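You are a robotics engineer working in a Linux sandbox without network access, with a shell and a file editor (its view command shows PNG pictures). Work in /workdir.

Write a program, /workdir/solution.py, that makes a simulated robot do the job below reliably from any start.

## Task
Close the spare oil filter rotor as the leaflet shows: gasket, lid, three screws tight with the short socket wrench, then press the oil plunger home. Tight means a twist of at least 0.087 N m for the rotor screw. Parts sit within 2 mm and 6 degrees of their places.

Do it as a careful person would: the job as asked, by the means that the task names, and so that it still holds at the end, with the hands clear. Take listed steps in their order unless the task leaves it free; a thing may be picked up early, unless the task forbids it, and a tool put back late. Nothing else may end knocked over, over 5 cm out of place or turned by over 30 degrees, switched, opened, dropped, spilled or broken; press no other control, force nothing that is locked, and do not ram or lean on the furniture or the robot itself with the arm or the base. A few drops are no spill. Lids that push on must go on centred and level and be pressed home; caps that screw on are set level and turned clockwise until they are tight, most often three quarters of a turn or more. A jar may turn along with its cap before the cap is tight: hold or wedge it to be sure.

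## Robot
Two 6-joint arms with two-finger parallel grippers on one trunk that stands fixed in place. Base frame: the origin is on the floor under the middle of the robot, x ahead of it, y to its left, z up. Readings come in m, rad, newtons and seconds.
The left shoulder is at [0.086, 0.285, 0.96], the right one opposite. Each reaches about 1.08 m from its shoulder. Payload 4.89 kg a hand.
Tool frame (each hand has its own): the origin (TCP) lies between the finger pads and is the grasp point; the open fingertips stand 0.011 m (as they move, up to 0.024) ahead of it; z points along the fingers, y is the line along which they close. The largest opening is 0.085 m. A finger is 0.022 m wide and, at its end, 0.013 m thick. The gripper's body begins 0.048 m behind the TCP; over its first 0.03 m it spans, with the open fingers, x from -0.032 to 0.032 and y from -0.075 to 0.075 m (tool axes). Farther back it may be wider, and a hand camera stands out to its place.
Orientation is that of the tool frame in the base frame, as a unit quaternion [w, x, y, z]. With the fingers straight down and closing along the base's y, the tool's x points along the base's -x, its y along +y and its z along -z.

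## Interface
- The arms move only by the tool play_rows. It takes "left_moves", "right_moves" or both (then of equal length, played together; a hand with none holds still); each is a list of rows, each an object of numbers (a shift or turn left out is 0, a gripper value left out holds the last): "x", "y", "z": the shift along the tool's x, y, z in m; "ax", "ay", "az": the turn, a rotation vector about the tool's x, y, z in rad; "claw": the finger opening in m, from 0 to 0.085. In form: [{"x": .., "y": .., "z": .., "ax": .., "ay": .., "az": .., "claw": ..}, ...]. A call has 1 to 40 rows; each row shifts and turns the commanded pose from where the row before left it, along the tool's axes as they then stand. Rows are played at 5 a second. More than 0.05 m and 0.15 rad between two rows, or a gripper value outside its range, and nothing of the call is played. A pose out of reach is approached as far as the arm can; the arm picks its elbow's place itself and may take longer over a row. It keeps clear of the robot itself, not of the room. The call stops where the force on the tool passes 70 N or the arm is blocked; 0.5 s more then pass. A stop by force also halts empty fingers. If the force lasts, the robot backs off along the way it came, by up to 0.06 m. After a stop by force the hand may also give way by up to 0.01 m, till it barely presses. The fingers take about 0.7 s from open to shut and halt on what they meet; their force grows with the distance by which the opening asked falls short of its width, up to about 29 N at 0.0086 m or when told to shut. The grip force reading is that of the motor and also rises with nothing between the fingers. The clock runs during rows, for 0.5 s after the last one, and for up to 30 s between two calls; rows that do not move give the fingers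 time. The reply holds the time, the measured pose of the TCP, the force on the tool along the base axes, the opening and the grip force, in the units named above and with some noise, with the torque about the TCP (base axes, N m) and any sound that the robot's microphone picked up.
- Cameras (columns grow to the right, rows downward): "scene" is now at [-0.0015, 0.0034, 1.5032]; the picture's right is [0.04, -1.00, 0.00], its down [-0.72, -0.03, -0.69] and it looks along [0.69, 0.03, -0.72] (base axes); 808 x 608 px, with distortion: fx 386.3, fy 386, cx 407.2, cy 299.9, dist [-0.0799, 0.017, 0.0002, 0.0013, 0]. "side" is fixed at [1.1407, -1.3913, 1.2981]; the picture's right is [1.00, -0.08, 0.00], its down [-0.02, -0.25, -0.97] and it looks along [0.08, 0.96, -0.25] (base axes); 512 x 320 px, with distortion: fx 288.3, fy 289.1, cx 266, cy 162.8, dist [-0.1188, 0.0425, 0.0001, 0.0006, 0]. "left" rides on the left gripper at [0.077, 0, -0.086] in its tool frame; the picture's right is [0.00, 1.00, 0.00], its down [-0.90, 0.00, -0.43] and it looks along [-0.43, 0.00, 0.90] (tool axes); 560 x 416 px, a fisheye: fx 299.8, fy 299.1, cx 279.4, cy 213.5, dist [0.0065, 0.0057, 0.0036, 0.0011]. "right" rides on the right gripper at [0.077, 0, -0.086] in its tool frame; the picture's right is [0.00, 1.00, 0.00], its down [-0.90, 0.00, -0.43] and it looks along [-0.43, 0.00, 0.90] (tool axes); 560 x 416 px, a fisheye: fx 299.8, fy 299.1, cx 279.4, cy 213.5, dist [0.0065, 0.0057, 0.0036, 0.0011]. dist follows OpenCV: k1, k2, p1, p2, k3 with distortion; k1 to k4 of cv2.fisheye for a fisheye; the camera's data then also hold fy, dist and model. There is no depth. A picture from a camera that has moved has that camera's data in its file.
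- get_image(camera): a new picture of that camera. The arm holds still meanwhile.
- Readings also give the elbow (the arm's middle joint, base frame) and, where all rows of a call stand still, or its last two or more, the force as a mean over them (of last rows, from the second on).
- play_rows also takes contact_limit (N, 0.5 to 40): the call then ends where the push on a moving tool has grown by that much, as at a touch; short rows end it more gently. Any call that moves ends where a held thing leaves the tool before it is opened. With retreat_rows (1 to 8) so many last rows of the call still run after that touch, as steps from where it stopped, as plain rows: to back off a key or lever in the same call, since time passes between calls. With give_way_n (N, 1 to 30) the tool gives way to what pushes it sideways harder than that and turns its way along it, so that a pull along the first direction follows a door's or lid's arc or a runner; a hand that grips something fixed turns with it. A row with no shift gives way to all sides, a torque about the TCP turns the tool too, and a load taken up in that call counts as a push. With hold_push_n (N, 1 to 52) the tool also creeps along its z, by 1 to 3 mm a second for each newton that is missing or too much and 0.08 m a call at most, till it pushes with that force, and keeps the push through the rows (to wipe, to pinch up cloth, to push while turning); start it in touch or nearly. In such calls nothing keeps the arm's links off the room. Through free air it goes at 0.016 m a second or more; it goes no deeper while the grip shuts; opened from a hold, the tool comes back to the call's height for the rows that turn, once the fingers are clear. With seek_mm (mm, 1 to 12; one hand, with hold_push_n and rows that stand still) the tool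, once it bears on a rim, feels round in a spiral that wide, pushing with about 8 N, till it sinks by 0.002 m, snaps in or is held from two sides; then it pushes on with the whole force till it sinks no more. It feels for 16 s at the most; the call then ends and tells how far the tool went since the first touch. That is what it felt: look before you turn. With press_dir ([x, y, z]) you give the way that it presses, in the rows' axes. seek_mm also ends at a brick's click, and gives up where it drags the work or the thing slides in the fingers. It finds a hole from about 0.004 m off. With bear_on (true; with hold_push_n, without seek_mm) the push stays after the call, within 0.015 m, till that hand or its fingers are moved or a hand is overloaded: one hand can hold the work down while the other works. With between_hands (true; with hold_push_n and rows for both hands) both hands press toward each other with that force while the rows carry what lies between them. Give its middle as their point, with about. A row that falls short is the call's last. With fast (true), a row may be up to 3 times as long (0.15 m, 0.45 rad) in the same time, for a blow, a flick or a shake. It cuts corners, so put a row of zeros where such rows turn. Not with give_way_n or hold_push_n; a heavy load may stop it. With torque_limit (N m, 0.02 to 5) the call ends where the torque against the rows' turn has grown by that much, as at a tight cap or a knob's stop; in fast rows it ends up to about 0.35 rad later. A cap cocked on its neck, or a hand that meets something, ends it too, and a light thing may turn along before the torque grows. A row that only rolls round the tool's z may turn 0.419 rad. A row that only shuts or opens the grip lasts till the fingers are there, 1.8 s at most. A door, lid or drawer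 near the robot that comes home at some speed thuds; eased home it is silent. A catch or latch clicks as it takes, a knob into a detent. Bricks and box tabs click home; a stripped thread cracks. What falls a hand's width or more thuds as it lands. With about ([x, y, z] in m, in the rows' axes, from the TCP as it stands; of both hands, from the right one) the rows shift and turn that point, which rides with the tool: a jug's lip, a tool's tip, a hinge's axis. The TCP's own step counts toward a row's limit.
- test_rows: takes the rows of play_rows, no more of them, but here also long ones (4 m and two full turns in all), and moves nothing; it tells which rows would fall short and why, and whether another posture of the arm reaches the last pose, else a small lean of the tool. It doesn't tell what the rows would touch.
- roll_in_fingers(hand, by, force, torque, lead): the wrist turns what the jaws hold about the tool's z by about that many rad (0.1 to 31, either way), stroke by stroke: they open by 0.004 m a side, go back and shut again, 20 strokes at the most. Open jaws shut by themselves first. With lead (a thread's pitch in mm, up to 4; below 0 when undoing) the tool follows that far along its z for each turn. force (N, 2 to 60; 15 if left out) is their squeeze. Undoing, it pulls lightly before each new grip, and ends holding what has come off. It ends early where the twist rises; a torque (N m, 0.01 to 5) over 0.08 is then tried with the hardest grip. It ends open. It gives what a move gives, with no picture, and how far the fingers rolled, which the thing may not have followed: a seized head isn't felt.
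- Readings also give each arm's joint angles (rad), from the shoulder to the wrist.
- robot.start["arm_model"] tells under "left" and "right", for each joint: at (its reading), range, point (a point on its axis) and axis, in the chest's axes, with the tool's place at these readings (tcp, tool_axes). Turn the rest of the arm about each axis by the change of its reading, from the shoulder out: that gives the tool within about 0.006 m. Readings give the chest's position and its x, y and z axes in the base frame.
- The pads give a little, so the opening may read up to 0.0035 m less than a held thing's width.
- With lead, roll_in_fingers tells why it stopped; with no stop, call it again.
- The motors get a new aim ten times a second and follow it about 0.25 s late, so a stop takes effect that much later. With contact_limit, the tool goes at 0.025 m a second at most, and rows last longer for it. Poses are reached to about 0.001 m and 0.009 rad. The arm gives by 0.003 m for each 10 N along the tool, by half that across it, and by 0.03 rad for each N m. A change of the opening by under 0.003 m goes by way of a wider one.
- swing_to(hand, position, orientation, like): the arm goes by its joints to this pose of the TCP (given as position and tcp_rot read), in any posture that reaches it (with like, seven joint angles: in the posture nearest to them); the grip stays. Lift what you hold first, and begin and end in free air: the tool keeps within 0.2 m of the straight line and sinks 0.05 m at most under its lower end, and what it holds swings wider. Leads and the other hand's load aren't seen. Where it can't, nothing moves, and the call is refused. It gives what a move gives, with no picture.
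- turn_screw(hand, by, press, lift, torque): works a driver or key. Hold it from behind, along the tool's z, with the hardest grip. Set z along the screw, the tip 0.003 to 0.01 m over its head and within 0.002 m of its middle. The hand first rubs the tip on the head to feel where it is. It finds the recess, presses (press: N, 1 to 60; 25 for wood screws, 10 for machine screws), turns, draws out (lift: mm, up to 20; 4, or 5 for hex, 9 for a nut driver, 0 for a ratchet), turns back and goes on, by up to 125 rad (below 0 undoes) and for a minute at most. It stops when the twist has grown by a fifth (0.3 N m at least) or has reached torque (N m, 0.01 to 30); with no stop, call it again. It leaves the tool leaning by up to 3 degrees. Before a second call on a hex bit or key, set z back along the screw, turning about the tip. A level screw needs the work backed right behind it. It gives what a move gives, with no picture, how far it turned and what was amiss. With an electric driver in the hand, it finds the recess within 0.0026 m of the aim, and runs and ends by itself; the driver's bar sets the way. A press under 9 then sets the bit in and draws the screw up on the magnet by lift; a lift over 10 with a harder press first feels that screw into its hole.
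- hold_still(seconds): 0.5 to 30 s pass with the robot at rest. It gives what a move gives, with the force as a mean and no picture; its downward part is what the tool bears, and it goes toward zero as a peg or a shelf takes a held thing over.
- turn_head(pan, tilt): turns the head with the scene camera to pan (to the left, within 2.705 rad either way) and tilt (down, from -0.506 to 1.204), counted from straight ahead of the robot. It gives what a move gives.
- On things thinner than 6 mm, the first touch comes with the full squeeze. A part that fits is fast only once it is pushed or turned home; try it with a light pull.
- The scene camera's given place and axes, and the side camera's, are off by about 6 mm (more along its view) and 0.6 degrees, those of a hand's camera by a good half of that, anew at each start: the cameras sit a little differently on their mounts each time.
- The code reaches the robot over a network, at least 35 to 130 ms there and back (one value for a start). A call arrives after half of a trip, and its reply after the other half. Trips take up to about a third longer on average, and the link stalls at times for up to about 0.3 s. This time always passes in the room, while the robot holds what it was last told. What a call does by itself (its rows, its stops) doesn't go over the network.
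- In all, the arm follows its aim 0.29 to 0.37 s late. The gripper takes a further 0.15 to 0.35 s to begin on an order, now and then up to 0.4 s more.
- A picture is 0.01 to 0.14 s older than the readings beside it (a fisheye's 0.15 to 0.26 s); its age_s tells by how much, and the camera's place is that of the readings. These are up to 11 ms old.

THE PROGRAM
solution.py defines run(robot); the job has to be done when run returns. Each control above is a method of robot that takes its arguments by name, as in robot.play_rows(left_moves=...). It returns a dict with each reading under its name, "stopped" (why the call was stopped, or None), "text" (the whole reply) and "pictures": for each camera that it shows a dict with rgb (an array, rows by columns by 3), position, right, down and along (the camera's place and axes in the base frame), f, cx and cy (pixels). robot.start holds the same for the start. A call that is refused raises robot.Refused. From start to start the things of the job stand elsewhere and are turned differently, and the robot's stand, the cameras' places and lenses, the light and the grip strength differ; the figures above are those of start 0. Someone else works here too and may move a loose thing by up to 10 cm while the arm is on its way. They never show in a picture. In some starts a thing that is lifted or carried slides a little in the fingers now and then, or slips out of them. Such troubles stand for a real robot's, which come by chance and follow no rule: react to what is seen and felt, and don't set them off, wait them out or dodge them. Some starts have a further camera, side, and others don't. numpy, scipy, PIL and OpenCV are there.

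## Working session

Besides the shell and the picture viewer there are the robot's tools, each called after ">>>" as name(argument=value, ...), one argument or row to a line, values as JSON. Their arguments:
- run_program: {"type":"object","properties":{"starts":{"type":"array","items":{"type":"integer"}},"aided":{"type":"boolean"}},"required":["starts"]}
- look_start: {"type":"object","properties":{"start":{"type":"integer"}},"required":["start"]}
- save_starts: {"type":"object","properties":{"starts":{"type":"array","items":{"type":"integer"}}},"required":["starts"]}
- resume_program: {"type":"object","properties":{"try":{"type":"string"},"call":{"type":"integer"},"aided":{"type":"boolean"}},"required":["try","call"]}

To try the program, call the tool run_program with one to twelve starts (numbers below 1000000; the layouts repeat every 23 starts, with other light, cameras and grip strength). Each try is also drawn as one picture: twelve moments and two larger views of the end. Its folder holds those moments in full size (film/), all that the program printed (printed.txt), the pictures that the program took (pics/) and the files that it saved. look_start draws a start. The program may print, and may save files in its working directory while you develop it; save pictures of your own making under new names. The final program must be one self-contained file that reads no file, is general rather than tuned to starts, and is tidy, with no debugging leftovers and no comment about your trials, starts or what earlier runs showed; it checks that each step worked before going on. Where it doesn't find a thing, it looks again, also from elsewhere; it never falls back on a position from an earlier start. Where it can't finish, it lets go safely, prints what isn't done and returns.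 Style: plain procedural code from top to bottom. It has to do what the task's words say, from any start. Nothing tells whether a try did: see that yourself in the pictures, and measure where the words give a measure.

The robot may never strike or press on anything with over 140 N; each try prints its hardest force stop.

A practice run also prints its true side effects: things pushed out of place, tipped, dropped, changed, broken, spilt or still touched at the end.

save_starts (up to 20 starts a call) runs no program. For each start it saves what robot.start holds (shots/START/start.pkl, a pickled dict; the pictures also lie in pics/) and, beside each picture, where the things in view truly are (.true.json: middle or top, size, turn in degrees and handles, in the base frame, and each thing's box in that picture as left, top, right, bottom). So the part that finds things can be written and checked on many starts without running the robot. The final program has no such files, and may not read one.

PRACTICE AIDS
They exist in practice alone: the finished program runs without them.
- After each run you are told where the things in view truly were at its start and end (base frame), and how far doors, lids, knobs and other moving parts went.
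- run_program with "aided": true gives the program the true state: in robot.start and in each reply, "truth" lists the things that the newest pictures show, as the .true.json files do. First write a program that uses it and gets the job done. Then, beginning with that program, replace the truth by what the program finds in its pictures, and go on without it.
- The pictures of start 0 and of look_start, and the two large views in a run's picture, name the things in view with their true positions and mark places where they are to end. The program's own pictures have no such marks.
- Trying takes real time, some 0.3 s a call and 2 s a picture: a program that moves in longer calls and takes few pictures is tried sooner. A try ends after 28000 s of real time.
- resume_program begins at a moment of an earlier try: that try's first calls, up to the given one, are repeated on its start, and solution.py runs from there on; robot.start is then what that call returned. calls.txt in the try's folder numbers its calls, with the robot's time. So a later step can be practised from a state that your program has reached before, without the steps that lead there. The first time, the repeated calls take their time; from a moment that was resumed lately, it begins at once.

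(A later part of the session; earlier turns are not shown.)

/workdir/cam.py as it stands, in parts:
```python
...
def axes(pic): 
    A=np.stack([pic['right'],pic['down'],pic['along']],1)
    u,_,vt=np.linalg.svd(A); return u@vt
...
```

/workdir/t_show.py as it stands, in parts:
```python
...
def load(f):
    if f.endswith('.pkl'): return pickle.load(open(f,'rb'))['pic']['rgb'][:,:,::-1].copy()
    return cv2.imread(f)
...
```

View /workdir/v/b.png

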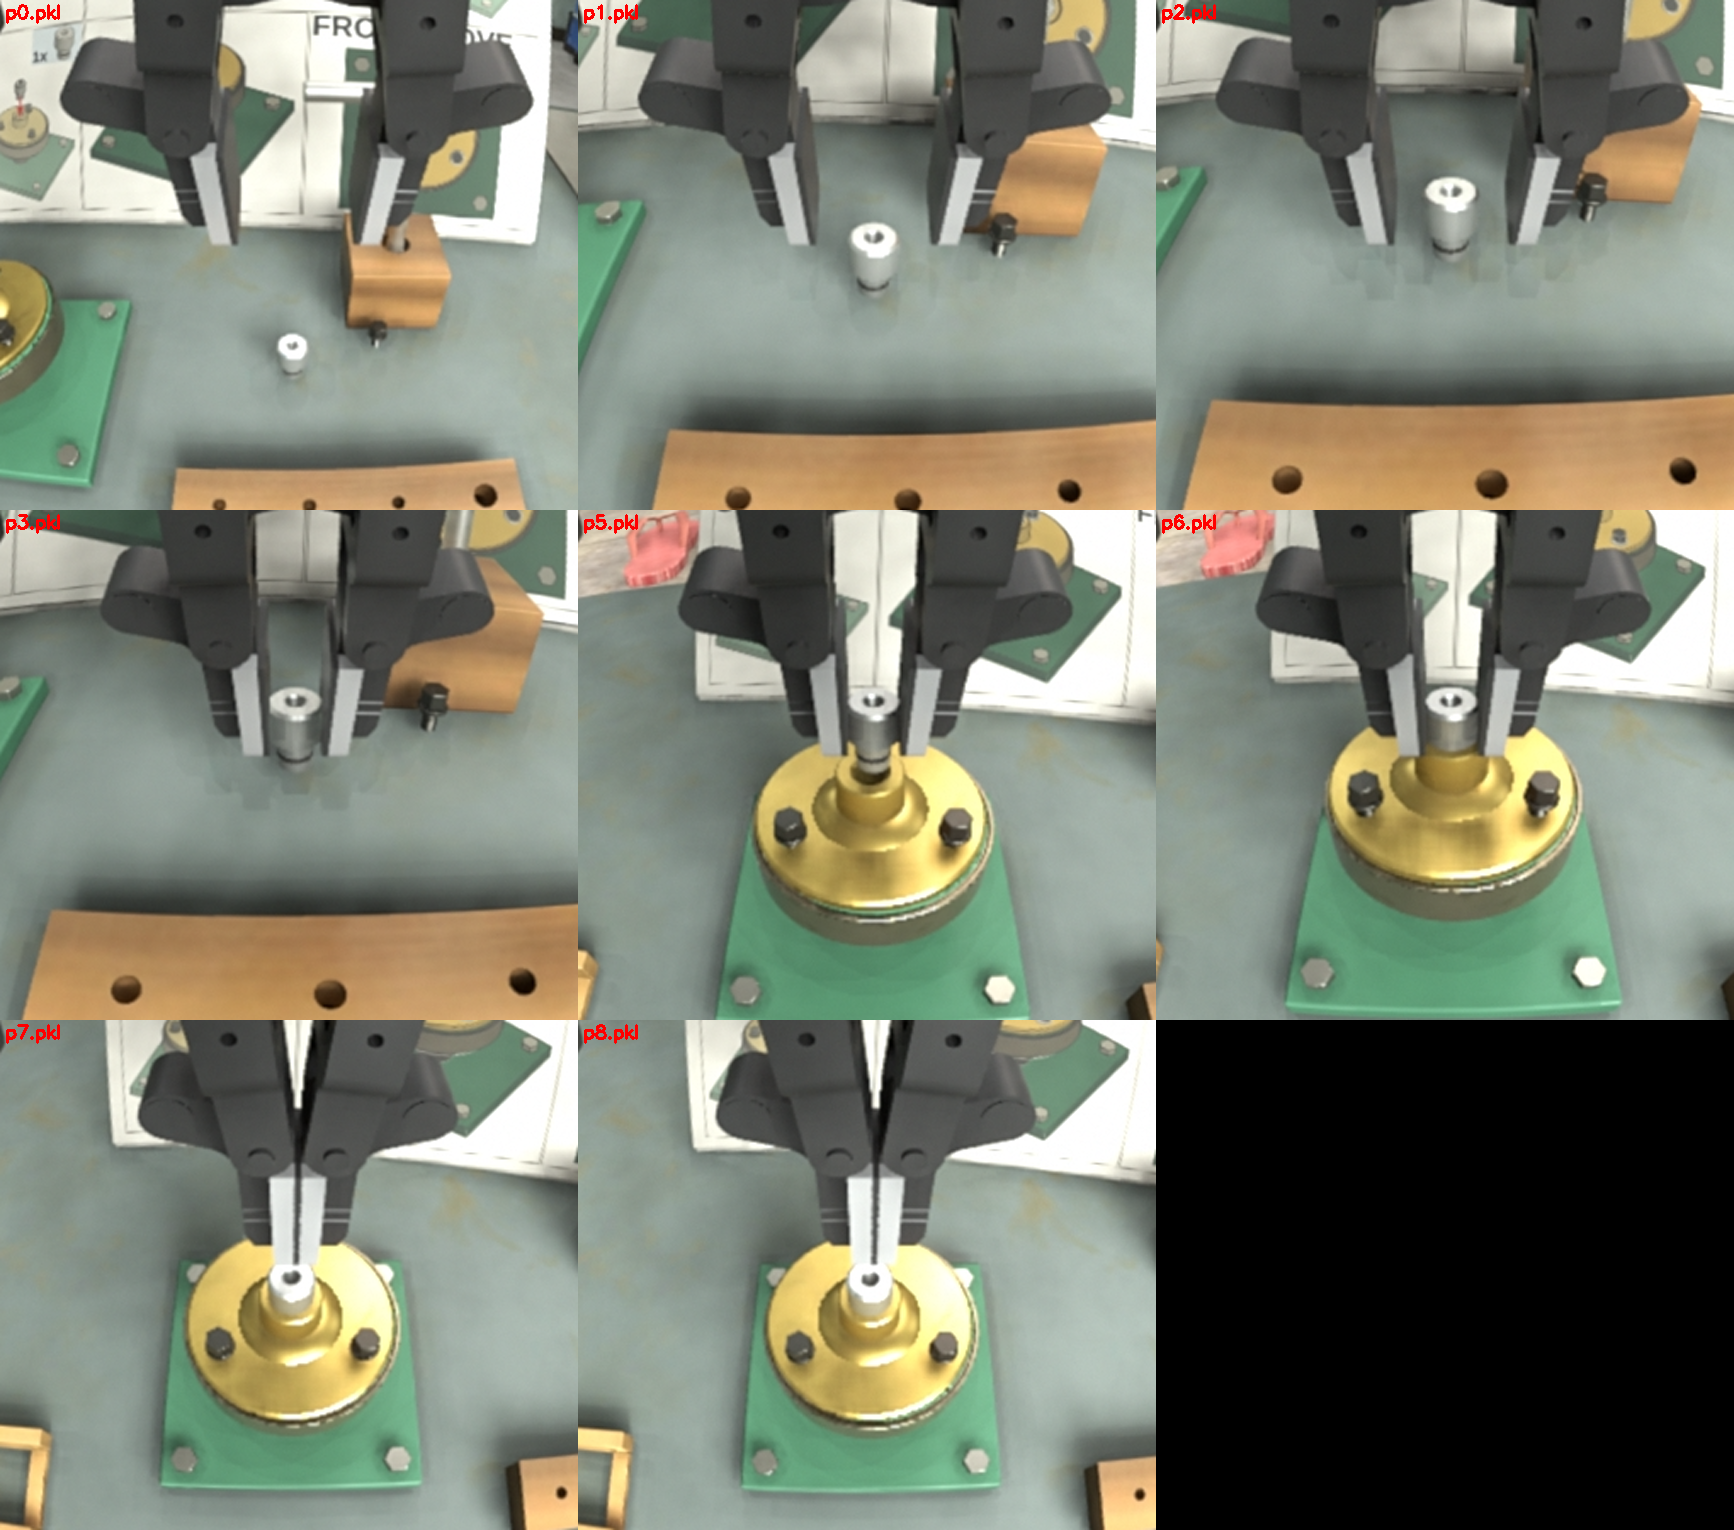

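```bash
cd /workdir && df -h . | tail -1; ls runs/018_start0/pics | head -5; cat $(ls runs/018_start0/pics/*.json | head -1); echo; python - <<'EOF'
import pickle
d=pickle.load(open('/workdir/runs/018_start0/p0.pkl','rb'))
print({k:(v if k!='rgb' else v.shape) for k,v in d['pic'].items()}); print(d['text'])
s=pickle.load(open('/workdir/shots/0/start.pkl','rb')); print(s.keys())
import scipy,cv2,numpy,sys; print(scipy.__version__,cv2.__version__,numpy.__version__,sys.version)
EOF
mkdir -p src && cat > src/a_core.py <<'EOF'
"""Closes the spare oil filter rotor: gasket, lid, three screws, plunger.

All lengths are in m and all places in the base frame unless a name says otherwise.
"""
import cv2
import numpy as np
from scipy import ndimage
from scipy.optimize import least_squares, minimize
from scipy.spatial import cKDTree
from scipy.spatial.transform import Rotation

HANDS = ("left", "right")
SIDE = {"left": 1.0, "right": -1.0}
UP = np.array([0.0, 0.0, 1.0])
DOWN = np.diag([-1.0, 1.0, -1.0])  # the tool's axes with the fingers straight down

state = {}  # the link to the robot, its newest readings and what has been found


class Snag(Exception):
    """A step did not work."""


# ---------------------------------------------------------------- geometry

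def turn(vector):
    return Rotation.from_rotvec(vector).as_matrix()


def unit(vector):
    return vector / np.linalg.norm(vector, axis=-1, keepdims=True)


def heading(angle):
    return np.stack([np.cos(angle), np.sin(angle), np.zeros_like(angle)], -1)


def bearing(vector):
    return np.arctan2(vector[..., 1], vector[..., 0])


def wrap(angle, period=2 * np.pi):
    return (angle + period / 2) % period - period / 2


def gap(a, b):
    """Distance as seen from above."""
    return np.linalg.norm((np.asarray(a) - b)[..., :2], axis=-1)


def at_height(point, z):
    return np.array([point[0], point[1], z])


def swing(a, b):
    """Rotation vector of the shortest turn from direction a to direction b."""
    axis = np.cross(a, b)
    sine = np.linalg.norm(axis)
    return axis * np.arctan2(sine, a @ b) / max(sine, 1e-12)


def attitude(yaw, pitch=0.0, roll=0.0):
    """Tool axes: turned by yaw, the fingers pitched away from the camera's side."""
    return turn(UP * yaw) @ turn([roll, -pitch, 0.0]) @ DOWN


# ---------------------------------------------------------------- arms

def order(control, **arguments):
    reply = getattr(state["robot"], control)(**arguments)
    state["now"].update(reply)
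    return reply


def pose(hand):
    w, x, y, z = state["now"][hand + "_tcp_rot"]
    return np.array(state["now"][hand + "_position"]), Rotation.from_quat([x, y, z, w]).as_matrix()


def opening(hand):
    return state["now"][hand + "_gripper_width"]


def joints_for(hand, position, axes):
    """Joint angles that put the tool at this pose, or None if it is out of easy reach."""
    model = state["arms"][hand]
    home, limits = np.array(model["at"]), np.array(model["range"])
    pivots, spindles = np.array(model["point"]), np.array(model["axis"])
    goal = position - state["now"]["chest position"]
    angles = home.copy()
    angles[6] = wrap(home[0] - split(hand, axes)[0])
    for _ in range(25):
        steps = turn(spindles * (angles - home)[:, None])
        frame, shift, lines = np.eye(3), np.zeros(3), []
        for step, pivot, spindle in zip(steps, pivots, spindles):
            lines.append((frame @ spindle, frame @ pivot + shift))
            shift, frame = shift + frame @ (pivot - step @ pivot), frame @ step
        tcp = frame @ model["tcp"] + shift
        miss = np.r_[goal - tcp, Rotation.from_matrix(axes @ model["tool_axes"] @ frame.T).as_rotvec()]
        if np.abs(miss).max() < 3e-4:
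            angles[6] = wrap(angles[6])
            inside = np.all((angles >= limits[:, 0]) & (angles <= limits[:, 1]))
            return angles if inside and angles[3] > 0.22 else None
        direction, through = np.array(lines).transpose(1, 0, 2)
        jacobian = np.c_[np.cross(direction, tcp - through), direction].T
        change = np.linalg.lstsq(jacobian, miss, rcond=1e-4)[0]
        angles += change * min(1.0, 0.5 / np.abs(change).max())
    return None


def split(hand, axes):
    """Tool axes as a yaw, within half a turn of the arm's own heading, and a lean."""
    lean = swing(-UP, axes[:, 2])
    pan = state["now"][hand + "_joint angles"][0]
    return pan + wrap(bearing(-turn(-lean) @ axes[:, 0]) - pan), lean


def poses_between(hand, start, goal, count):
    (yaw0, lean0), (yaw1, lean1) = split(hand, start[1]), split(hand, goal[1])
    return [(start[0] + s * (goal[0] - start[0]),
             turn(lean0 + s * (lean1 - lean0)) @ attitude(yaw0 + s * (yaw1 - yaw0)))
            for s in np.linspace(0, 1, count + 1)]


def row_count(hand, start, goal, step):
    (yaw0, lean0), (yaw1, lean1) = split(hand, start[1]), split(hand, goal[1])
    angle = np.hypot(yaw1 - yaw0, np.linalg.norm(lean1 - lean0))
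    return int(max(np.linalg.norm(goal[0] - start[0]) / step, angle / 0.135)) + 1


def rows_through(poses):
    rows = []
    for (p0, r0), (p1, r1) in zip(poses, poses[1:]):
        values = np.r_[r0.T @ (p1 - p0), Rotation.from_matrix(r0.T @ r1).as_rotvec()]
        rows.append(dict(zip(("x", "y", "z", "ax", "ay", "az"), map(float, values))))
    return rows


def move_both(goals, claw=None):
    count = max(row_count(hand, pose(hand), goal, 0.045) for hand, goal in goals.items())
    moves = {}
    for hand, goal in goals.items():
        moves[hand + "_moves"] = rows_through(poses_between(hand, pose(hand), goal, count)) + [{}]
        if claw is not None:
            moves[hand + "_moves"][0]["claw"] = claw
    for first in range(0, count + 1, 40):
        reply = order("play_rows", **{key: rows[first:first + 40] for key, rows in moves.items()})
        if reply["stopped"]:
            raise Snag(reply["stopped"])


def move(hand, position, axes, claw=None):
    move_both({hand: (position, axes)}, claw)
EOF
cat > src/x_collect.py <<'EOF'
import pickle
def snap(h,name):
    r=order('get_image',camera=h); pic=dict(r['pictures'][h]); pic['png']=cv2.imencode('.png',pic.pop('rgb'))[1]
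    state['log'][name]=dict(pic=pic,hand=h,pose=pose(h),opening=opening(h),truth=r.get('truth'))
    for t in r['truth']:
        state['seen']=[u for u in state['seen'] if not(u['name']==t['name'] and (t['name']!='rotor screw' or gap(u['centre'],t['centre'])<0.005))]+[t]
def tr(name): return [np.array(t['centre']) for t in state['seen'] if t['name']==name]
def pull(h,p,R):
    base=np.array(state['arms'][h]['point'][0])
    for i in range(30):
        if joints_for(h,p,R) is not None: return p
        p=p+0.005*unit(at_height(base-p,0))
def park(h): return np.array([0.62,0.42*SIDE[h],1.0]),DOWN
def run(robot):
    state.update(robot=robot,now=dict(robot.start),arms=robot.start['arm_model'],log={},seen=[])
    z=0.935
    k=0
    for (lx,ly,lw),(rx,ry,rw) in [((0.70,0.10,0),(0.70,-0.36,0)),((0.70,0.32,0),(0.70,-0.13,0)),((0.83,0.30,1.57),(0.83,-0.10,-1.57)),((0.83,0.10,1.57),(0.83,-0.30,-1.57))]:
        move_both({'left':(np.array([lx,ly,z]),attitude(lw)),'right':(np.array([rx,ry,z]),attitude(rw))},claw=0.0)
        for h in HANDS: snap(h,f'sur{k}'); k+=1
    c=at_height(tr('rotor gasket')[0]+[0.06,-0.16,0],0.792)
    state['log']['rotor']=c
    for h,o in (('left','right'),('right','left')):
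        move_both({o:park(o),h:(at_height(c+[-0.04,0.04*SIDE[h],0],0.935),DOWN)})
        base=np.array(state['arms'][h]['point'][0]); b=bearing(c-base)
        for i,(yaw,pitch,roll,off) in enumerate([(0,0.5,0,(0.03,0,0.10)),(1.2,0,0,(0.035,0,0.05)),(0.0,0,0.35*SIDE[h],(0.04,0,0.06)),(-1.2,0,0,(0.035,0,0.05)),(0,-0.15,0,(0.05,0.02,0.08))]):
            R=attitude(yaw+b/2,pitch,roll); p=pull(h,c-R@off,R)
            move(h,p,R); snap(h,f'{h}{i}')
        move(h,at_height(pose(h)[0]+[-0.02,0,0],0.935),DOWN)
    w=tr('short socket wrench')[0]
    for i,(yaw,d,z) in enumerate([(0,-0.03,0.93),(-1.57,0,0.93),(-1.57,0,0.895)]):
        move('right',at_height(w+[d,0,0],z),attitude(yaw),claw=0.03); snap('right',f'wr{i}')
    move('right',at_height(w,0.93),DOWN)
    for name,claw in (('oil plunger',0.03),('rotor screw',0.022),('rotor lid',0.04),('rotor gasket',0.085)):
        for i,t in enumerate(tr(name)):
            h='left' if t[1]>0.0 else 'right'; o='left' if h=='right' else 'right'
            z=0.90 if gap(t,w)<0.13 else 0.84 if gap(t,c)<0.08 else 0.805
            p=at_height(t,z)
            if joints_for(h,at_height(t,0.92),DOWN) is None: continue
            move_both({o:park(o),h:(at_height(t,0.92),DOWN)},claw=claw)
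            move(h,p,DOWN); snap(h,f'{name.split()[1]}{i}'); move(h,at_height(t,0.92),DOWN)
    pickle.dump(state['log'],open('data.pkl','wb'))
EOF
cat src/a_core.py src/x_collect.py > solution.py && python - <<'EOF'
import pickle,time,numpy as np
import solution as S
from solution import *
s=pickle.load(open('shots/0/start.pkl','rb'))
state.update(now=dict(s),arms=s['arm_model'])
t=time.time()
for p,R in [([0.7211,0.0464,0.9248],attitude(-1.05)),([0.813,0.07,0.92],DOWN),([0.80,0.07,0.92],DOWN),([0.83,-0.1,0.935],attitude(-1.57)),([0.83,-0.1,0.8],attitude(1.57,0.5))]:
    print(joints_for('right',np.array(p),R))
print(time.time()-t)
EOF
```

```text
/dev/vda        252G  1.8G   80G   3% /
124_right.json
124_right.png
128_right.json
128_right.png
129_right.json
{"position": [0.6227, -0.1194, 1.018], "right": [-0.0002, 1.0, 0.0003], "down": [0.9018, 0.0, 0.432], "along": [0.432, 0.0004, -0.9018], "f": 299.8, "cx": 279.4, "cy": 213.5, "fy": 299.1, "dist": [0.0065, 0.0057, 0.0036, 0.0011], "model": "fisheye", "age_s": 0.174}
{'position': array([ 0.6053, -0.0745,  0.9499]), 'right': array([ 8.0e-04,  1.0e+00, -1.5e-03]), 'down': array([7.357e-01, 3.000e-04, 6.773e-01]), 'along': array([ 0.6773, -0.0017, -0.7357]), 'f': 299.8, 'cx': 279.4, 'cy': 213.5, 'fy': 299.1, 'dist': array([0.0065, 0.0057, 0.0036, 0.0011]), 'model': 'fisheye', 'age_s': 0.169, 'rgb': (416, 560, 3)}
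taken
dict_keys(['stopped', 'text', 'clock', 'left_position', 'left_tcp_rot', 'left_wrist_force', 'left_wrist_torque', 'left_gripper_width', 'left_grasp_force', 'left_joint angles', 'left_elbow', 'right_position', 'right_tcp_rot', 'right_wrist_force', 'right_wrist_torque', 'right_gripper_width', 'right_grasp_force', 'right_joint angles', 'right_elbow', 'chest position', 'chest axes', 'head pan, tilt', 'pictures', 'arm_model'])
1.16.1 4.12.0 2.3.5 3.13.15 (main, Aug  5 2026, 12:25:43) [GCC 15.3.0]
None
None
None
None
None
0.01202249526977539
```

```bash
cd /workdir && sed -i 's/inside = np.all((angles >= limits\[:, 0\]) \& (angles <= limits\[:, 1\]))/inside = np.allclose(angles, np.clip(angles, *limits.T))/' src/a_core.py && cat src/a_core.py src/x_collect.py > solution.py && python - <<'EOF'
import pickle,time,numpy as np
from solution import *
np.set_printoptions(precision=3,suppress=True)
s=pickle.load(open('shots/0/start.pkl','rb'))
state.update(now=dict(s),arms=s['arm_model'])
t=time.time()
for p,R in [([0.7211,0.0464,0.9248],attitude(-1.05)),([0.813,0.07,0.92],DOWN),([0.80,0.07,0.92],DOWN),([0.83,-0.1,0.935],attitude(-1.57)),([0.83,-0.1,0.8],attitude(1.57,0.5))]:
    print(joints_for('right',np.array(p),R))
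print(joints_for('left',np.array([0.83,0.1,0.935]),attitude(1.57)))
print(time.time()-t)
EOF
```

```text
[0.448 0.831 0.    0.944 1.775 1.571 1.498]
None
[0.433 1.14  0.    0.367 1.508 1.571 0.433]
[ 0.232  0.903 -0.     0.785  1.688  1.571  1.802]
[ 0.09   0.955  0.     1.145  2.149  1.073 -1.467]
[0.233 0.903 0.    0.787 1.689 1.571 1.802]
0.015412569046020508
```

>>> run_program(
  starts=[1,3,6,7],
  aided=true,
)

```text
start 1: the program ran to its end; ended at 86 s after 67 calls; force stops 0; side effects: none; picture: runs/019_start1/film.png
truly, at the start (base frame, m): rotor gasket middle [0.725, 0.23, 0.753], turned -65.0 degrees; rotor lid middle [0.837, 0.197, 0.752], turned 107.0 degrees; rotor screw middle [0.722, -0.229, 0.748], turned -81.0 degrees; rotor screw middle [0.674, 0.038, 0.748], turned 143.0 degrees; rotor screw middle [0.674, 0.155, 0.748], turned -30.0 degrees; oil plunger middle [0.802, -0.216, 0.751], turned -108.0 degrees; short socket wrench middle [0.85, -0.13, 0.807], turned 0.0 degrees; clogged air filter middle [0.84, -0.355, 0.775], turned -90.0 degrees
truly, at the end (base frame, m): rotor gasket middle [0.725, 0.23, 0.753], turned -65.0 degrees; rotor lid middle [0.837, 0.197, 0.752], turned 107.0 degrees; rotor screw middle [0.784, -0.297, 0.745], turned -151.0 degrees; rotor screw middle [0.674, 0.038, 0.748], turned 143.0 degrees; rotor screw middle [0.674, 0.155, 0.748], turned -30.0 degrees; oil plunger middle [0.802, -0.216, 0.751], turned -108.0 degrees; wing nut middle [0.785, -0.52, 0.851], turned -90.0 degrees; air cleaner cover middle [0.785, -0.52, 0.814], turned -90.0 degrees; clogged air filter middle [0.84, -0.355, 0.775], turned -90.0 degrees; oil filter leaflet middle [1.026, 0.07, 0.873],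 turned -90.0 degrees; short socket wrench middle [0.85, -0.13, 0.807], turned 0.0 degrees; red scrap tray middle [0.785, -0.705, 0.756], turned -90.0 degrees; air cleaner leaflet middle [1.026, -0.52, 0.873], turned -90.0 degrees

start 3: the program ran to its end; ended at 89 s after 67 calls; force stops 0; side effects: none; picture: runs/019_start3/film.png
truly, at the start (base frame, m): rotor gasket middle [0.675, 0.13, 0.753], turned -65.0 degrees; rotor lid middle [0.801, 0.117, 0.752], turned -84.0 degrees; rotor screw middle [0.746, -0.147, 0.748], turned -56.0 degrees; rotor screw middle [0.731, -0.11, 0.748], turned 94.0 degrees; oil plunger middle [0.651, -0.025, 0.751], turned 24.0 degrees; short socket wrench middle [0.8, -0.23, 0.807], turned 0.0 degrees; clogged air filter middle [0.79, -0.455, 0.775], turned -90.0 degrees; wing nut middle [0.735, -0.62, 0.851], turned -90.0 degrees; air cleaner cover middle [0.735, -0.62, 0.814], turned -90.0 degrees; oil filter leaflet middle [0.966, 0.065, 0.873], turned -93.0 degrees
truly, at the end (base frame, m): rotor gasket middle [0.675, 0.13, 0.753], turned -65.0 degrees; rotor lid middle [0.801, 0.117, 0.752], turned -84.0 degrees; rotor screw middle [0.866, -0.197, 0.748], turned -129.0 degrees; rotor screw middle [0.746, -0.147, 0.748], turned -56.0 degrees; rotor screw middle [0.731, -0.11, 0.748], turned 94.0 degrees; oil plunger middle [0.651, -0.025, 0.751], turned 24.0 degrees; wing nut middle [0.735, -0.62, 0.851], turned -90.0 degrees; clogged air filter middle [0.79, -0.455, 0.775], turned -90.0 degrees; air cleaner cover middle [0.735, -0.62, 0.814], turned -90.0 degrees; oil filter leaflet middle [0.966, 0.065, 0.873], turned -93.0 degrees; short socket wrench middle [0.8, -0.23, 0.807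], turned 0.0 degrees; air cleaner leaflet middle [0.976, -0.62, 0.873], turned -90.0 degrees

start 6: the program ran to its end; ended at 89 s after 67 calls; force stops 0; side effects: none; picture: runs/019_start6/film.png
truly, at the start (base frame, m): rotor gasket middle [0.675, 0.18, 0.753], turned -65.0 degrees; rotor lid middle [0.795, 0.184, 0.752], turned -147.0 degrees; rotor screw middle [0.783, -0.076, 0.748], turned -13.0 degrees; rotor screw middle [0.626, 0.101, 0.748], turned 16.0 degrees; rotor screw middle [0.641, -0.045, 0.748], turned -133.0 degrees; oil plunger middle [0.675, -0.008, 0.752], turned -142.0 degrees; short socket wrench middle [0.8, -0.18, 0.807], turned 0.0 degrees; clogged air filter middle [0.79, -0.405, 0.775], turned -90.0 degrees; wing nut middle [0.735, -0.57, 0.851], turned -90.0 degrees; air cleaner cover middle [0.735, -0.57, 0.814], turned -90.0 degrees; air cleaner leaflet middle [0.976, -0.57, 0.873], turned -90.0 degrees
truly, at the end (base frame, m): rotor gasket middle [0.675, 0.18, 0.753], turned -65.0 degrees; rotor lid middle [0.795, 0.184, 0.752], turned -147.0 degrees; rotor screw middle [0.783, -0.076, 0.748], turned -13.0 degrees; rotor screw middle [0.626, 0.101, 0.748], turned 16.0 degrees; rotor screw middle [0.641, -0.045, 0.748], turned -133.0 degrees; oil plunger middle [0.675, -0.008, 0.752], turned -142.0 degrees; wing nut middle [0.735, -0.57, 0.851], turned -90.0 degrees; air cleaner cover middle [0.735, -0.57, 0.814], turned -90.0 degrees; clogged air filter middle [0.79, -0.405, 0.775], turned -90.0 degrees; short socket wrench middle [0.8, -0.18, 0.807], turned 0.0 degrees; oil filter leaflet middle [0.976, 0.02, 0.873], turned -90.0 degrees; air cleaner leaflet middle [0.976, -0.57, 0.873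], turned -90.0 degrees; red scrap tray middle [0.735, -0.755, 0.756], turned -90.0 degrees

start 7: the program ran to its end; ended at 87 s after 67 calls; force stops 0; side effects: none; picture: runs/019_start7/film.png
truly, at the start (base frame, m): rotor gasket middle [0.675, 0.08, 0.753], turned -65.0 degrees; rotor lid middle [0.813, 0.156, 0.752], turned -149.0 degrees; rotor screw middle [0.617, -0.036, 0.748], turned 2.0 degrees; rotor screw middle [0.706, -0.135, 0.756], turned 106.0 degrees; oil plunger middle [0.651, -0.427, 0.751], turned -85.0 degrees; short socket wrench middle [0.8, -0.28, 0.807], turned 0.0 degrees
truly, at the end (base frame, m): rotor gasket middle [0.675, 0.08, 0.753], turned -65.0 degrees; rotor lid middle [0.813, 0.156, 0.752], turned -149.0 degrees; rotor screw middle [0.617, -0.036, 0.748], turned 2.0 degrees; rotor screw middle [0.706, -0.135, 0.756], turned 106.0 degrees; rotor screw middle [0.847, 0.043, 0.748], turned -51.0 degrees; oil plunger middle [0.651, -0.427, 0.751], turned -85.0 degrees; short socket wrench middle [0.8, -0.28, 0.807], turned 0.0 degrees; clogged air filter middle [0.79, -0.505, 0.775], turned -90.0 degrees; wing nut middle [0.735, -0.67, 0.851], turned -90.0 degrees; air cleaner cover middle [0.735, -0.67, 0.814], turned -90.0 degrees; oil filter leaflet middle [0.976, -0.08, 0.873], turned -90.0 degrees
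```

```bash
ls /workdir/runs
```

```text
003_start0
004_start0
005_start0
006_start0
007_start0
008_start0
009_start0
010_start0
011_start0
012_start0
013_start0
014_start0
015_start0
016_start0
017_start0
018_start0
019_start1
019_start3
019_start6
019_start7
```

>>> run_program(
  starts=[0,2,4,5,8,9,10,11,12,13,14,15],
  aided=true,
)

```text
start 0: the program ran to its end; ended at 94 s after 67 calls; force stops 0; side effects: none; picture: runs/020_start0/film.png
truly, at the start (base frame, m): rotor gasket middle [0.675, 0.23, 0.753], turned -65.0 degrees; rotor lid middle [0.83, 0.254, 0.752], turned -74.0 degrees; rotor screw middle [0.613, 0.144, 0.748], turned -158.0 degrees; rotor screw middle [0.764, -0.12, 0.748], turned 34.0 degrees; rotor screw middle [0.627, 0.026, 0.748], turned 7.0 degrees; oil plunger middle [0.747, -0.076, 0.751], turned -95.0 degrees; short socket wrench middle [0.8, -0.13, 0.807], turned 0.0 degrees
truly, at the end (base frame, m): rotor gasket middle [0.675, 0.23, 0.753], turned -65.0 degrees; rotor lid middle [0.83, 0.254, 0.752], turned -74.0 degrees; rotor screw middle [0.613, 0.144, 0.748], turned -158.0 degrees; rotor screw middle [0.764, -0.12, 0.748], turned 34.0 degrees; rotor screw middle [0.627, 0.026, 0.748], turned 7.0 degrees; oil plunger middle [0.747, -0.076, 0.751], turned -95.0 degrees; wing nut middle [0.735, -0.52, 0.851], turned -90.0 degrees; air cleaner cover middle [0.735, -0.52, 0.814], turned -90.0 degrees; clogged air filter middle [0.79, -0.355, 0.775], turned -90.0 degrees; short socket wrench middle [0.8, -0.13, 0.807], turned 0.0 degrees; oil filter leaflet middle [0.957, -0.039, 0.873], turned -94.0 degrees; red scrap tray middle [0.735, -0.705, 0.756], turned -90.0 degrees; air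 cleaner leaflet middle [0.976, -0.52, 0.873], turned -90.0 degrees

start 2: the program ran to its end; ended at 88 s after 67 calls; force stops 0; side effects: none; picture: runs/020_start2/film.png
truly, at the start (base frame, m): rotor gasket middle [0.675, 0.23, 0.753], turned -65.0 degrees; rotor lid middle [0.804, 0.284, 0.752], turned -92.0 degrees; rotor screw middle [0.672, 0.149, 0.748], turned -121.0 degrees; oil plunger middle [0.717, -0.072, 0.751], turned 164.0 degrees; short socket wrench middle [0.8, -0.13, 0.807], turned 0.0 degrees; clogged air filter middle [0.79, -0.355, 0.775], turned -90.0 degrees
truly, at the end (base frame, m): rotor gasket middle [0.675, 0.23, 0.753], turned -65.0 degrees; rotor lid middle [0.804, 0.284, 0.752], turned -92.0 degrees; rotor screw middle [0.672, 0.149, 0.748], turned -121.0 degrees; rotor screw middle [0.84, 0.02, 0.748], turned 112.0 degrees; rotor screw middle [0.764, -0.13, 0.748], turned -147.0 degrees; oil plunger middle [0.717, -0.072, 0.751], turned 164.0 degrees; wing nut middle [0.735, -0.52, 0.851], turned -90.0 degrees; air cleaner cover middle [0.735, -0.52, 0.814], turned -90.0 degrees; clogged air filter middle [0.79, -0.355, 0.775], turned -90.0 degrees; short socket wrench middle [0.8, -0.13, 0.807], turned 0.0 degrees; oil filter leaflet middle [0.973, -0.012, 0.873], turned -89.0 degrees; red scrap tray middle [0.735, -0.705, 0.756], turned -90.0 degrees; air cleaner leaflet middle [0.976, -0.52, 0.873], turned -90.0 degrees

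start 4: the program ran to its end; ended at 92 s after 67 calls; force stops 0; side effects: none; picture: runs/020_start4/film.png
truly, at the start (base frame, m): rotor gasket middle [0.675, 0.23, 0.753], turned -65.0 degrees; rotor lid middle [0.827, 0.225, 0.752], turned -158.0 degrees; rotor screw middle [0.638, 0.053, 0.748], turned -15.0 degrees; rotor screw middle [0.615, -0.197, 0.748], turned 36.0 degrees; oil plunger middle [0.759, -0.05, 0.751], turned 111.0 degrees; wing nut middle [0.735, -0.52, 0.851], turned -90.0 degrees; short socket wrench middle [0.8, -0.13, 0.807], turned 0.0 degrees; clogged air filter middle [0.79, -0.355, 0.775], turned -90.0 degrees; air cleaner cover middle [0.735, -0.52, 0.814], turned -90.0 degrees
truly, at the end (base frame, m): rotor gasket middle [0.675, 0.23, 0.753], turned -65.0 degrees; rotor lid middle [0.827, 0.225, 0.752], turned -158.0 degrees; rotor screw middle [0.811, -0.014, 0.748], turned 24.0 degrees; rotor screw middle [0.638, 0.053, 0.748], turned -15.0 degrees; rotor screw middle [0.615, -0.197, 0.748], turned 36.0 degrees; oil plunger middle [0.759, -0.05, 0.751], turned 111.0 degrees; wing nut middle [0.735, -0.52, 0.851], turned -90.0 degrees; air cleaner cover middle [0.735, -0.52, 0.814], turned -90.0 degrees; clogged air filter middle [0.79, -0.355, 0.775], turned -90.0 degrees; short socket wrench middle [0.8, -0.13, 0.807], turned 0.0 degrees; red scrap tray middle [0.735, -0.705, 0.756], turned -90.0 degrees; air cleaner leaflet middle [0.976, -0.52, 0.873], turned -90.0 degrees; oil filter leaflet middle [0.95, -0.066, 0.873], turned -94.0 degrees

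start 5: the program ran to its end; ended at 90 s after 67 calls; force stops 0; side effects: none; picture: runs/020_start5/film.png
truly, at the start (base frame, m): rotor gasket middle [0.675, 0.23, 0.753], turned -65.0 degrees; rotor lid middle [0.79, 0.198, 0.752], turned 78.0 degrees; rotor screw middle [0.72, -0.024, 0.748], turned 100.0 degrees; rotor screw middle [0.727, -0.217, 0.748], turned -37.0 degrees; rotor screw middle [0.647, 0.039, 0.748], turned 126.0 degrees; oil plunger middle [0.741, -0.063, 0.751], turned 47.0 degrees; short socket wrench middle [0.8, -0.13, 0.807], turned 0.0 degrees; clogged air filter middle [0.79, -0.355, 0.775], turned -90.0 degrees; wing nut middle [0.735, -0.52, 0.851], turned -90.0 degrees; air cleaner cover middle [0.735, -0.52, 0.814], turned -90.0 degrees
truly, at the end (base frame, m): rotor gasket middle [0.675, 0.23, 0.753], turned -65.0 degrees; rotor lid middle [0.79, 0.198, 0.752], turned 78.0 degrees; rotor screw middle [0.778, -0.027, 0.745], turned 43.0 degrees; rotor screw middle [0.727, -0.217, 0.748], turned -37.0 degrees; rotor screw middle [0.647, 0.039, 0.748], turned 126.0 degrees; oil plunger middle [0.741, -0.063, 0.751], turned 47.0 degrees; wing nut middle [0.735, -0.52, 0.851], turned -90.0 degrees; air cleaner cover middle [0.735, -0.52, 0.814], turned -90.0 degrees; clogged air filter middle [0.79, -0.355, 0.775], turned -90.0 degrees; oil filter leaflet middle [0.976, 0.07, 0.873], turned -90.0 degrees; short socket wrench middle [0.8, -0.13, 0.807], turned 0.0 degrees; red scrap tray middle [0.735, -0.705, 0.756], turned -90.0 degrees; air cleaner leaflet middle [0.976, -0.52, 0.873], turned -90.0 degrees

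start 8: the program ran to its end; ended at 94 s after 67 calls; force stops 0; side effects: none; picture: runs/020_start8/film.png
truly, at the start (base frame, m): rotor gasket middle [0.675, 0.13, 0.753], turned -65.0 degrees; rotor lid middle [0.795, 0.147, 0.752], turned 8.0 degrees; rotor screw middle [0.631, 0.22, 0.748], turned 118.0 degrees; rotor screw middle [0.647, -0.353, 0.748], turned 152.0 degrees; rotor screw middle [0.733, -0.138, 0.748], turned -131.0 degrees; oil plunger middle [0.777, -0.113, 0.751], turned -23.0 degrees; short socket wrench middle [0.8, -0.23, 0.807], turned 0.0 degrees
truly, at the end (base frame, m): rotor gasket middle [0.675, 0.13, 0.753], turned -65.0 degrees; rotor lid middle [0.795, 0.147, 0.752], turned 8.0 degrees; rotor screw middle [0.631, 0.22, 0.748], turned 118.0 degrees; rotor screw middle [0.615, -0.376, 0.745], turned 123.0 degrees; rotor screw middle [0.733, -0.138, 0.748], turned -131.0 degrees; oil plunger middle [0.777, -0.113, 0.751], turned -23.0 degrees; wing nut middle [0.735, -0.62, 0.851], turned -90.0 degrees; clogged air filter middle [0.79, -0.455, 0.775], turned -90.0 degrees; air cleaner cover middle [0.735, -0.62, 0.814], turned -90.0 degrees; short socket wrench middle [0.8, -0.23, 0.807], turned 0.0 degrees; oil filter leaflet middle [0.976, -0.03, 0.873], turned -90.0 degrees; air cleaner leaflet middle [0.976, -0.62, 0.873], turned -90.0 degrees

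start 9: the program ran to its end; ended at 92 s after 67 calls; force stops 0; side effects: none; picture: runs/020_start9/film.png
truly, at the start (base frame, m): rotor gasket middle [0.725, 0.18, 0.753], turned -65.0 degrees; rotor lid middle [0.843, 0.114, 0.752], turned -127.0 degrees; rotor screw middle [0.697, 0.041, 0.748], turned 101.0 degrees; rotor screw middle [0.708, 0.012, 0.748], turned -83.0 degrees; rotor screw middle [0.668, -0.079, 0.748], turned 63.0 degrees; oil plunger middle [0.798, -0.119, 0.751], turned -75.0 degrees; short socket wrench middle [0.85, -0.18, 0.807], turned 0.0 degrees; clogged air filter middle [0.84, -0.405, 0.775], turned -90.0 degrees
truly, at the end (base frame, m): rotor gasket middle [0.725, 0.18, 0.753], turned -65.0 degrees; rotor lid middle [0.843, 0.114, 0.752], turned -127.0 degrees; rotor screw middle [0.697, 0.041, 0.748], turned 101.0 degrees; rotor screw middle [0.708, 0.012, 0.748], turned -83.0 degrees; rotor screw middle [0.668, -0.079, 0.748], turned 63.0 degrees; oil plunger middle [0.798, -0.119, 0.751], turned -75.0 degrees; wing nut middle [0.785, -0.57, 0.851], turned -90.0 degrees; air cleaner cover middle [0.785, -0.57, 0.814], turned -90.0 degrees; clogged air filter middle [0.84, -0.405, 0.775], turned -90.0 degrees; oil filter leaflet middle [1.008, 0.046, 0.873], turned -90.0 degrees; short socket wrench middle [0.85, -0.18, 0.807], turned 0.0 degrees

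start 10: the program ran to its end; ended at 87 s after 67 calls; force stops 0; side effects: none; picture: runs/020_start10/film.png
truly, at the start (base frame, m): rotor gasket middle [0.675, 0.28, 0.753], turned -65.0 degrees; rotor lid middle [0.716, 0.402, 0.752], turned -34.0 degrees; rotor screw middle [0.702, -0.069, 0.748], turned 112.0 degrees; rotor screw middle [0.809, 0.116, 0.748], turned -30.0 degrees; rotor screw middle [0.773, 0.017, 0.748], turned -67.0 degrees; oil plunger middle [0.733, 0.034, 0.751], turned -7.0 degrees; wing nut middle [0.735, -0.47, 0.851], turned -90.0 degrees; clogged air filter middle [0.79, -0.305, 0.775], turned -90.0 degrees; air cleaner cover middle [0.735, -0.47, 0.814], turned -90.0 degrees; short socket wrench middle [0.8, -0.08, 0.807], turned 0.0 degrees; air cleaner leaflet middle [0.976, -0.47, 0.873], turned -90.0 degrees
truly, at the end (base frame, m): rotor gasket middle [0.675, 0.28, 0.753], turned -65.0 degrees; rotor lid middle [0.716, 0.402, 0.752], turned -34.0 degrees; rotor screw middle [0.702, -0.069, 0.748], turned 112.0 degrees; rotor screw middle [0.809, 0.116, 0.748], turned -30.0 degrees; rotor screw middle [0.773, 0.017, 0.748], turned -67.0 degrees; oil plunger middle [0.733, 0.034, 0.751], turned -7.0 degrees; wing nut middle [0.735, -0.47, 0.851], turned -90.0 degrees; air cleaner cover middle [0.735, -0.47, 0.814], turned -90.0 degrees; clogged air filter middle [0.79, -0.305, 0.775], turned -90.0 degrees; oil filter leaflet middle [0.976, 0.12, 0.873], turned -90.0 degrees; red scrap tray middle [0.735, -0.655, 0.756], turned -90.0 degrees; short socket wrench middle [0.8, -0.08, 0.807], turned 0.0 degrees; air cleaner leaflet middle [0.976, -0.47, 0.873], turned -90.0 degrees

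start 11: the program ran to its end; ended at 90 s after 67 calls; force stops 0; side effects: none; picture: runs/020_start11/film.png
truly, at the start (base frame, m): rotor gasket middle [0.675, 0.23, 0.753], turned -65.0 degrees; rotor lid middle [0.809, 0.36, 0.752], turned -59.0 degrees; rotor screw middle [0.653, 0.076, 0.748], turned 2.0 degrees; rotor screw middle [0.653, -0.21, 0.748], turned -28.0 degrees; rotor screw middle [0.838, 0.049, 0.748], turned -116.0 degrees; oil plunger middle [0.74, -0.034, 0.751], turned -79.0 degrees; short socket wrench middle [0.8, -0.13, 0.807], turned 0.0 degrees; clogged air filter middle [0.79, -0.355, 0.775], turned -90.0 degrees; wing nut middle [0.735, -0.52, 0.851], turned -90.0 degrees; air cleaner cover middle [0.735, -0.52, 0.814], turned -90.0 degrees
truly, at the end (base frame, m): rotor gasket middle [0.675, 0.23, 0.753], turned -65.0 degrees; rotor lid middle [0.809, 0.36, 0.752], turned -59.0 degrees; rotor screw middle [0.653, 0.076, 0.748], turned 2.0 degrees; rotor screw middle [0.653, -0.21, 0.748], turned -28.0 degrees; rotor screw middle [0.838, 0.049, 0.748], turned -116.0 degrees; oil plunger middle [0.74, -0.034, 0.751], turned -79.0 degrees; wing nut middle [0.735, -0.52, 0.851], turned -90.0 degrees; air cleaner cover middle [0.735, -0.52, 0.814], turned -90.0 degrees; clogged air filter middle [0.79, -0.355, 0.775], turned -90.0 degrees; oil filter leaflet middle [0.976, 0.07, 0.873], turned -90.0 degrees; short socket wrench middle [0.8, -0.13, 0.807], turned 0.0 degrees; red scrap tray middle [0.735, -0.705, 0.756], turned -90.0 degrees; air cleaner leaflet middle [0.976, -0.52, 0.873], turned -90.0 degrees

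start 12: the program ran to its end; ended at 86 s after 63 calls; force stops 0; side effects: none; picture: runs/020_start12/film.png
truly, at the start (base frame, m): rotor gasket middle [0.725, 0.23, 0.753], turned -65.0 degrees; rotor lid middle [0.841, 0.279, 0.752], turned -152.0 degrees; rotor screw middle [0.764, -0.111, 0.748], turned -30.0 degrees; rotor screw middle [0.847, -0.02, 0.748], turned 158.0 degrees; rotor screw middle [0.673, 0.118, 0.748], turned -49.0 degrees; oil plunger middle [0.887, 0.01, 0.751], turned 5.0 degrees; short socket wrench middle [0.85, -0.13, 0.807], turned 0.0 degrees
truly, at the end (base frame, m): rotor gasket middle [0.725, 0.23, 0.753], turned -65.0 degrees; rotor lid middle [0.841, 0.279, 0.752], turned -152.0 degrees; rotor screw middle [0.764, -0.111, 0.748], turned -30.0 degrees; rotor screw middle [0.847, -0.02, 0.748], turned 158.0 degrees; rotor screw middle [0.673, 0.118, 0.748], turned -49.0 degrees; oil plunger middle [0.887, 0.01, 0.751], turned 5.0 degrees; wing nut middle [0.785, -0.52, 0.851], turned -90.0 degrees; air cleaner cover middle [0.785, -0.52, 0.814], turned -90.0 degrees; clogged air filter middle [0.84, -0.355, 0.775], turned -90.0 degrees; oil filter leaflet middle [1.026, 0.035, 0.873], turned -90.0 degrees; short socket wrench middle [0.85, -0.13, 0.807], turned 0.0 degrees; red scrap tray middle [0.785, -0.705, 0.756], turned -90.0 degrees; air cleaner leaflet middle [1.026, -0.52, 0.873], turned -90.0 degrees

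start 13: the program ran to its end; ended at 90 s after 67 calls; force stops 0; side effects: none; picture: runs/020_start13/film.png
truly, at the start (base frame, m): rotor gasket middle [0.725, 0.23, 0.753], turned -65.0 degrees; rotor lid middle [0.851, 0.192, 0.752], turned 154.0 degrees; oil plunger middle [0.809, -0.074, 0.751], turned 134.0 degrees; short socket wrench middle [0.85, -0.13, 0.807], turned 0.0 degrees
truly, at the end (base frame, m): rotor gasket middle [0.725, 0.23, 0.753], turned -65.0 degrees; rotor lid middle [0.851, 0.192, 0.752], turned 154.0 degrees; rotor screw middle [0.884, 0.05, 0.745], turned -102.0 degrees; rotor screw middle [0.691, 0.032, 0.748], turned 106.0 degrees; rotor screw middle [0.678, 0.119, 0.748], turned 97.0 degrees; oil plunger middle [0.809, -0.074, 0.751], turned 134.0 degrees; wing nut middle [0.785, -0.52, 0.851], turned -90.0 degrees; air cleaner cover middle [0.785, -0.52, 0.814], turned -90.0 degrees; clogged air filter middle [0.84, -0.355, 0.775], turned -90.0 degrees; oil filter leaflet middle [1.023, 0.064, 0.873], turned -90.0 degrees; short socket wrench middle [0.85, -0.13, 0.807], turned 0.0 degrees; red scrap tray middle [0.785, -0.705, 0.756], turned -90.0 degrees; air cleaner leaflet middle [1.026, -0.52, 0.873], turned -90.0 degrees

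start 14: the program ran to its end; ended at 89 s after 67 calls; force stops 0; side effects: none; picture: runs/020_start14/film.png
truly, at the start (base frame, m): rotor gasket middle [0.675, 0.23, 0.753], turned -65.0 degrees; rotor lid middle [0.782, 0.309, 0.752], turned 170.0 degrees; rotor screw middle [0.671, 0.153, 0.748], turned 115.0 degrees; rotor screw middle [0.642, -0.009, 0.748], turned -10.0 degrees; rotor screw middle [0.719, -0.13, 0.748], turned -137.0 degrees; oil plunger middle [0.703, 0.022, 0.759], turned 132.0 degrees; short socket wrench middle [0.8, -0.13, 0.807], turned 0.0 degrees; clogged air filter middle [0.79, -0.355, 0.775], turned -90.0 degrees; wing nut middle [0.735, -0.52, 0.851], turned -90.0 degrees
truly, at the end (base frame, m): rotor gasket middle [0.675, 0.23, 0.753], turned -65.0 degrees; rotor lid middle [0.782, 0.309, 0.752], turned 170.0 degrees; rotor screw middle [0.671, 0.153, 0.748], turned 115.0 degrees; rotor screw middle [0.642, -0.009, 0.748], turned -10.0 degrees; rotor screw middle [0.719, -0.13, 0.748], turned -137.0 degrees; oil plunger middle [0.703, 0.022, 0.759], turned 132.0 degrees; wing nut middle [0.735, -0.52, 0.851], turned -90.0 degrees; air cleaner cover middle [0.735, -0.52, 0.814], turned -90.0 degrees; clogged air filter middle [0.79, -0.355, 0.775], turned -90.0 degrees; short socket wrench middle [0.8, -0.13, 0.807], turned 0.0 degrees; oil filter leaflet middle [0.962, -0.02, 0.873], turned -91.0 degrees; red scrap tray middle [0.735, -0.705, 0.756], turned -90.0 degrees; air cleaner leaflet middle [0.976, -0.52, 0.873], turned -90.0 degrees

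start 15: the program ran to its end; ended at 93 s after 67 calls; force stops 0; side effects: none; picture: runs/020_start15/film.png
truly, at the start (base frame, m): rotor gasket middle [0.675, 0.08, 0.753], turned -65.0 degrees; rotor lid middle [0.872, 0.12, 0.752], turned -151.0 degrees; rotor screw middle [0.714, -0.241, 0.748], turned -7.0 degrees; rotor screw middle [0.717, -0.201, 0.748], turned 92.0 degrees; rotor screw middle [0.655, -0.146, 0.748], turned -146.0 degrees; oil plunger middle [0.643, -0.383, 0.751], turned -159.0 degrees; short socket wrench middle [0.8, -0.28, 0.807], turned 0.0 degrees; clogged air filter middle [0.79, -0.505, 0.775], turned -90.0 degrees; wing nut middle [0.735, -0.67, 0.851], turned -90.0 degrees; air cleaner cover middle [0.735, -0.67, 0.814], turned -90.0 degrees; oil filter leaflet middle [0.944, -0.171, 0.873], turned -88.0 degrees
truly, at the end (base frame, m): rotor gasket middle [0.675, 0.08, 0.753], turned -65.0 degrees; rotor lid middle [0.872, 0.12, 0.752], turned -151.0 degrees; rotor screw middle [0.714, -0.241, 0.748], turned -7.0 degrees; rotor screw middle [0.717, -0.201, 0.748], turned 92.0 degrees; rotor screw middle [0.644, -0.048, 0.745], turned -177.0 degrees; oil plunger middle [0.643, -0.383, 0.751], turned -159.0 degrees; short socket wrench middle [0.8, -0.28, 0.807], turned 0.0 degrees; clogged air filter middle [0.79, -0.505, 0.775], turned -90.0 degrees; wing nut middle [0.735, -0.67, 0.851], turned -90.0 degrees; air cleaner cover middle [0.735, -0.67, 0.814], turned -90.0 degrees; oil filter leaflet middle [0.944, -0.171, 0.873], turned -88.0 degrees
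```

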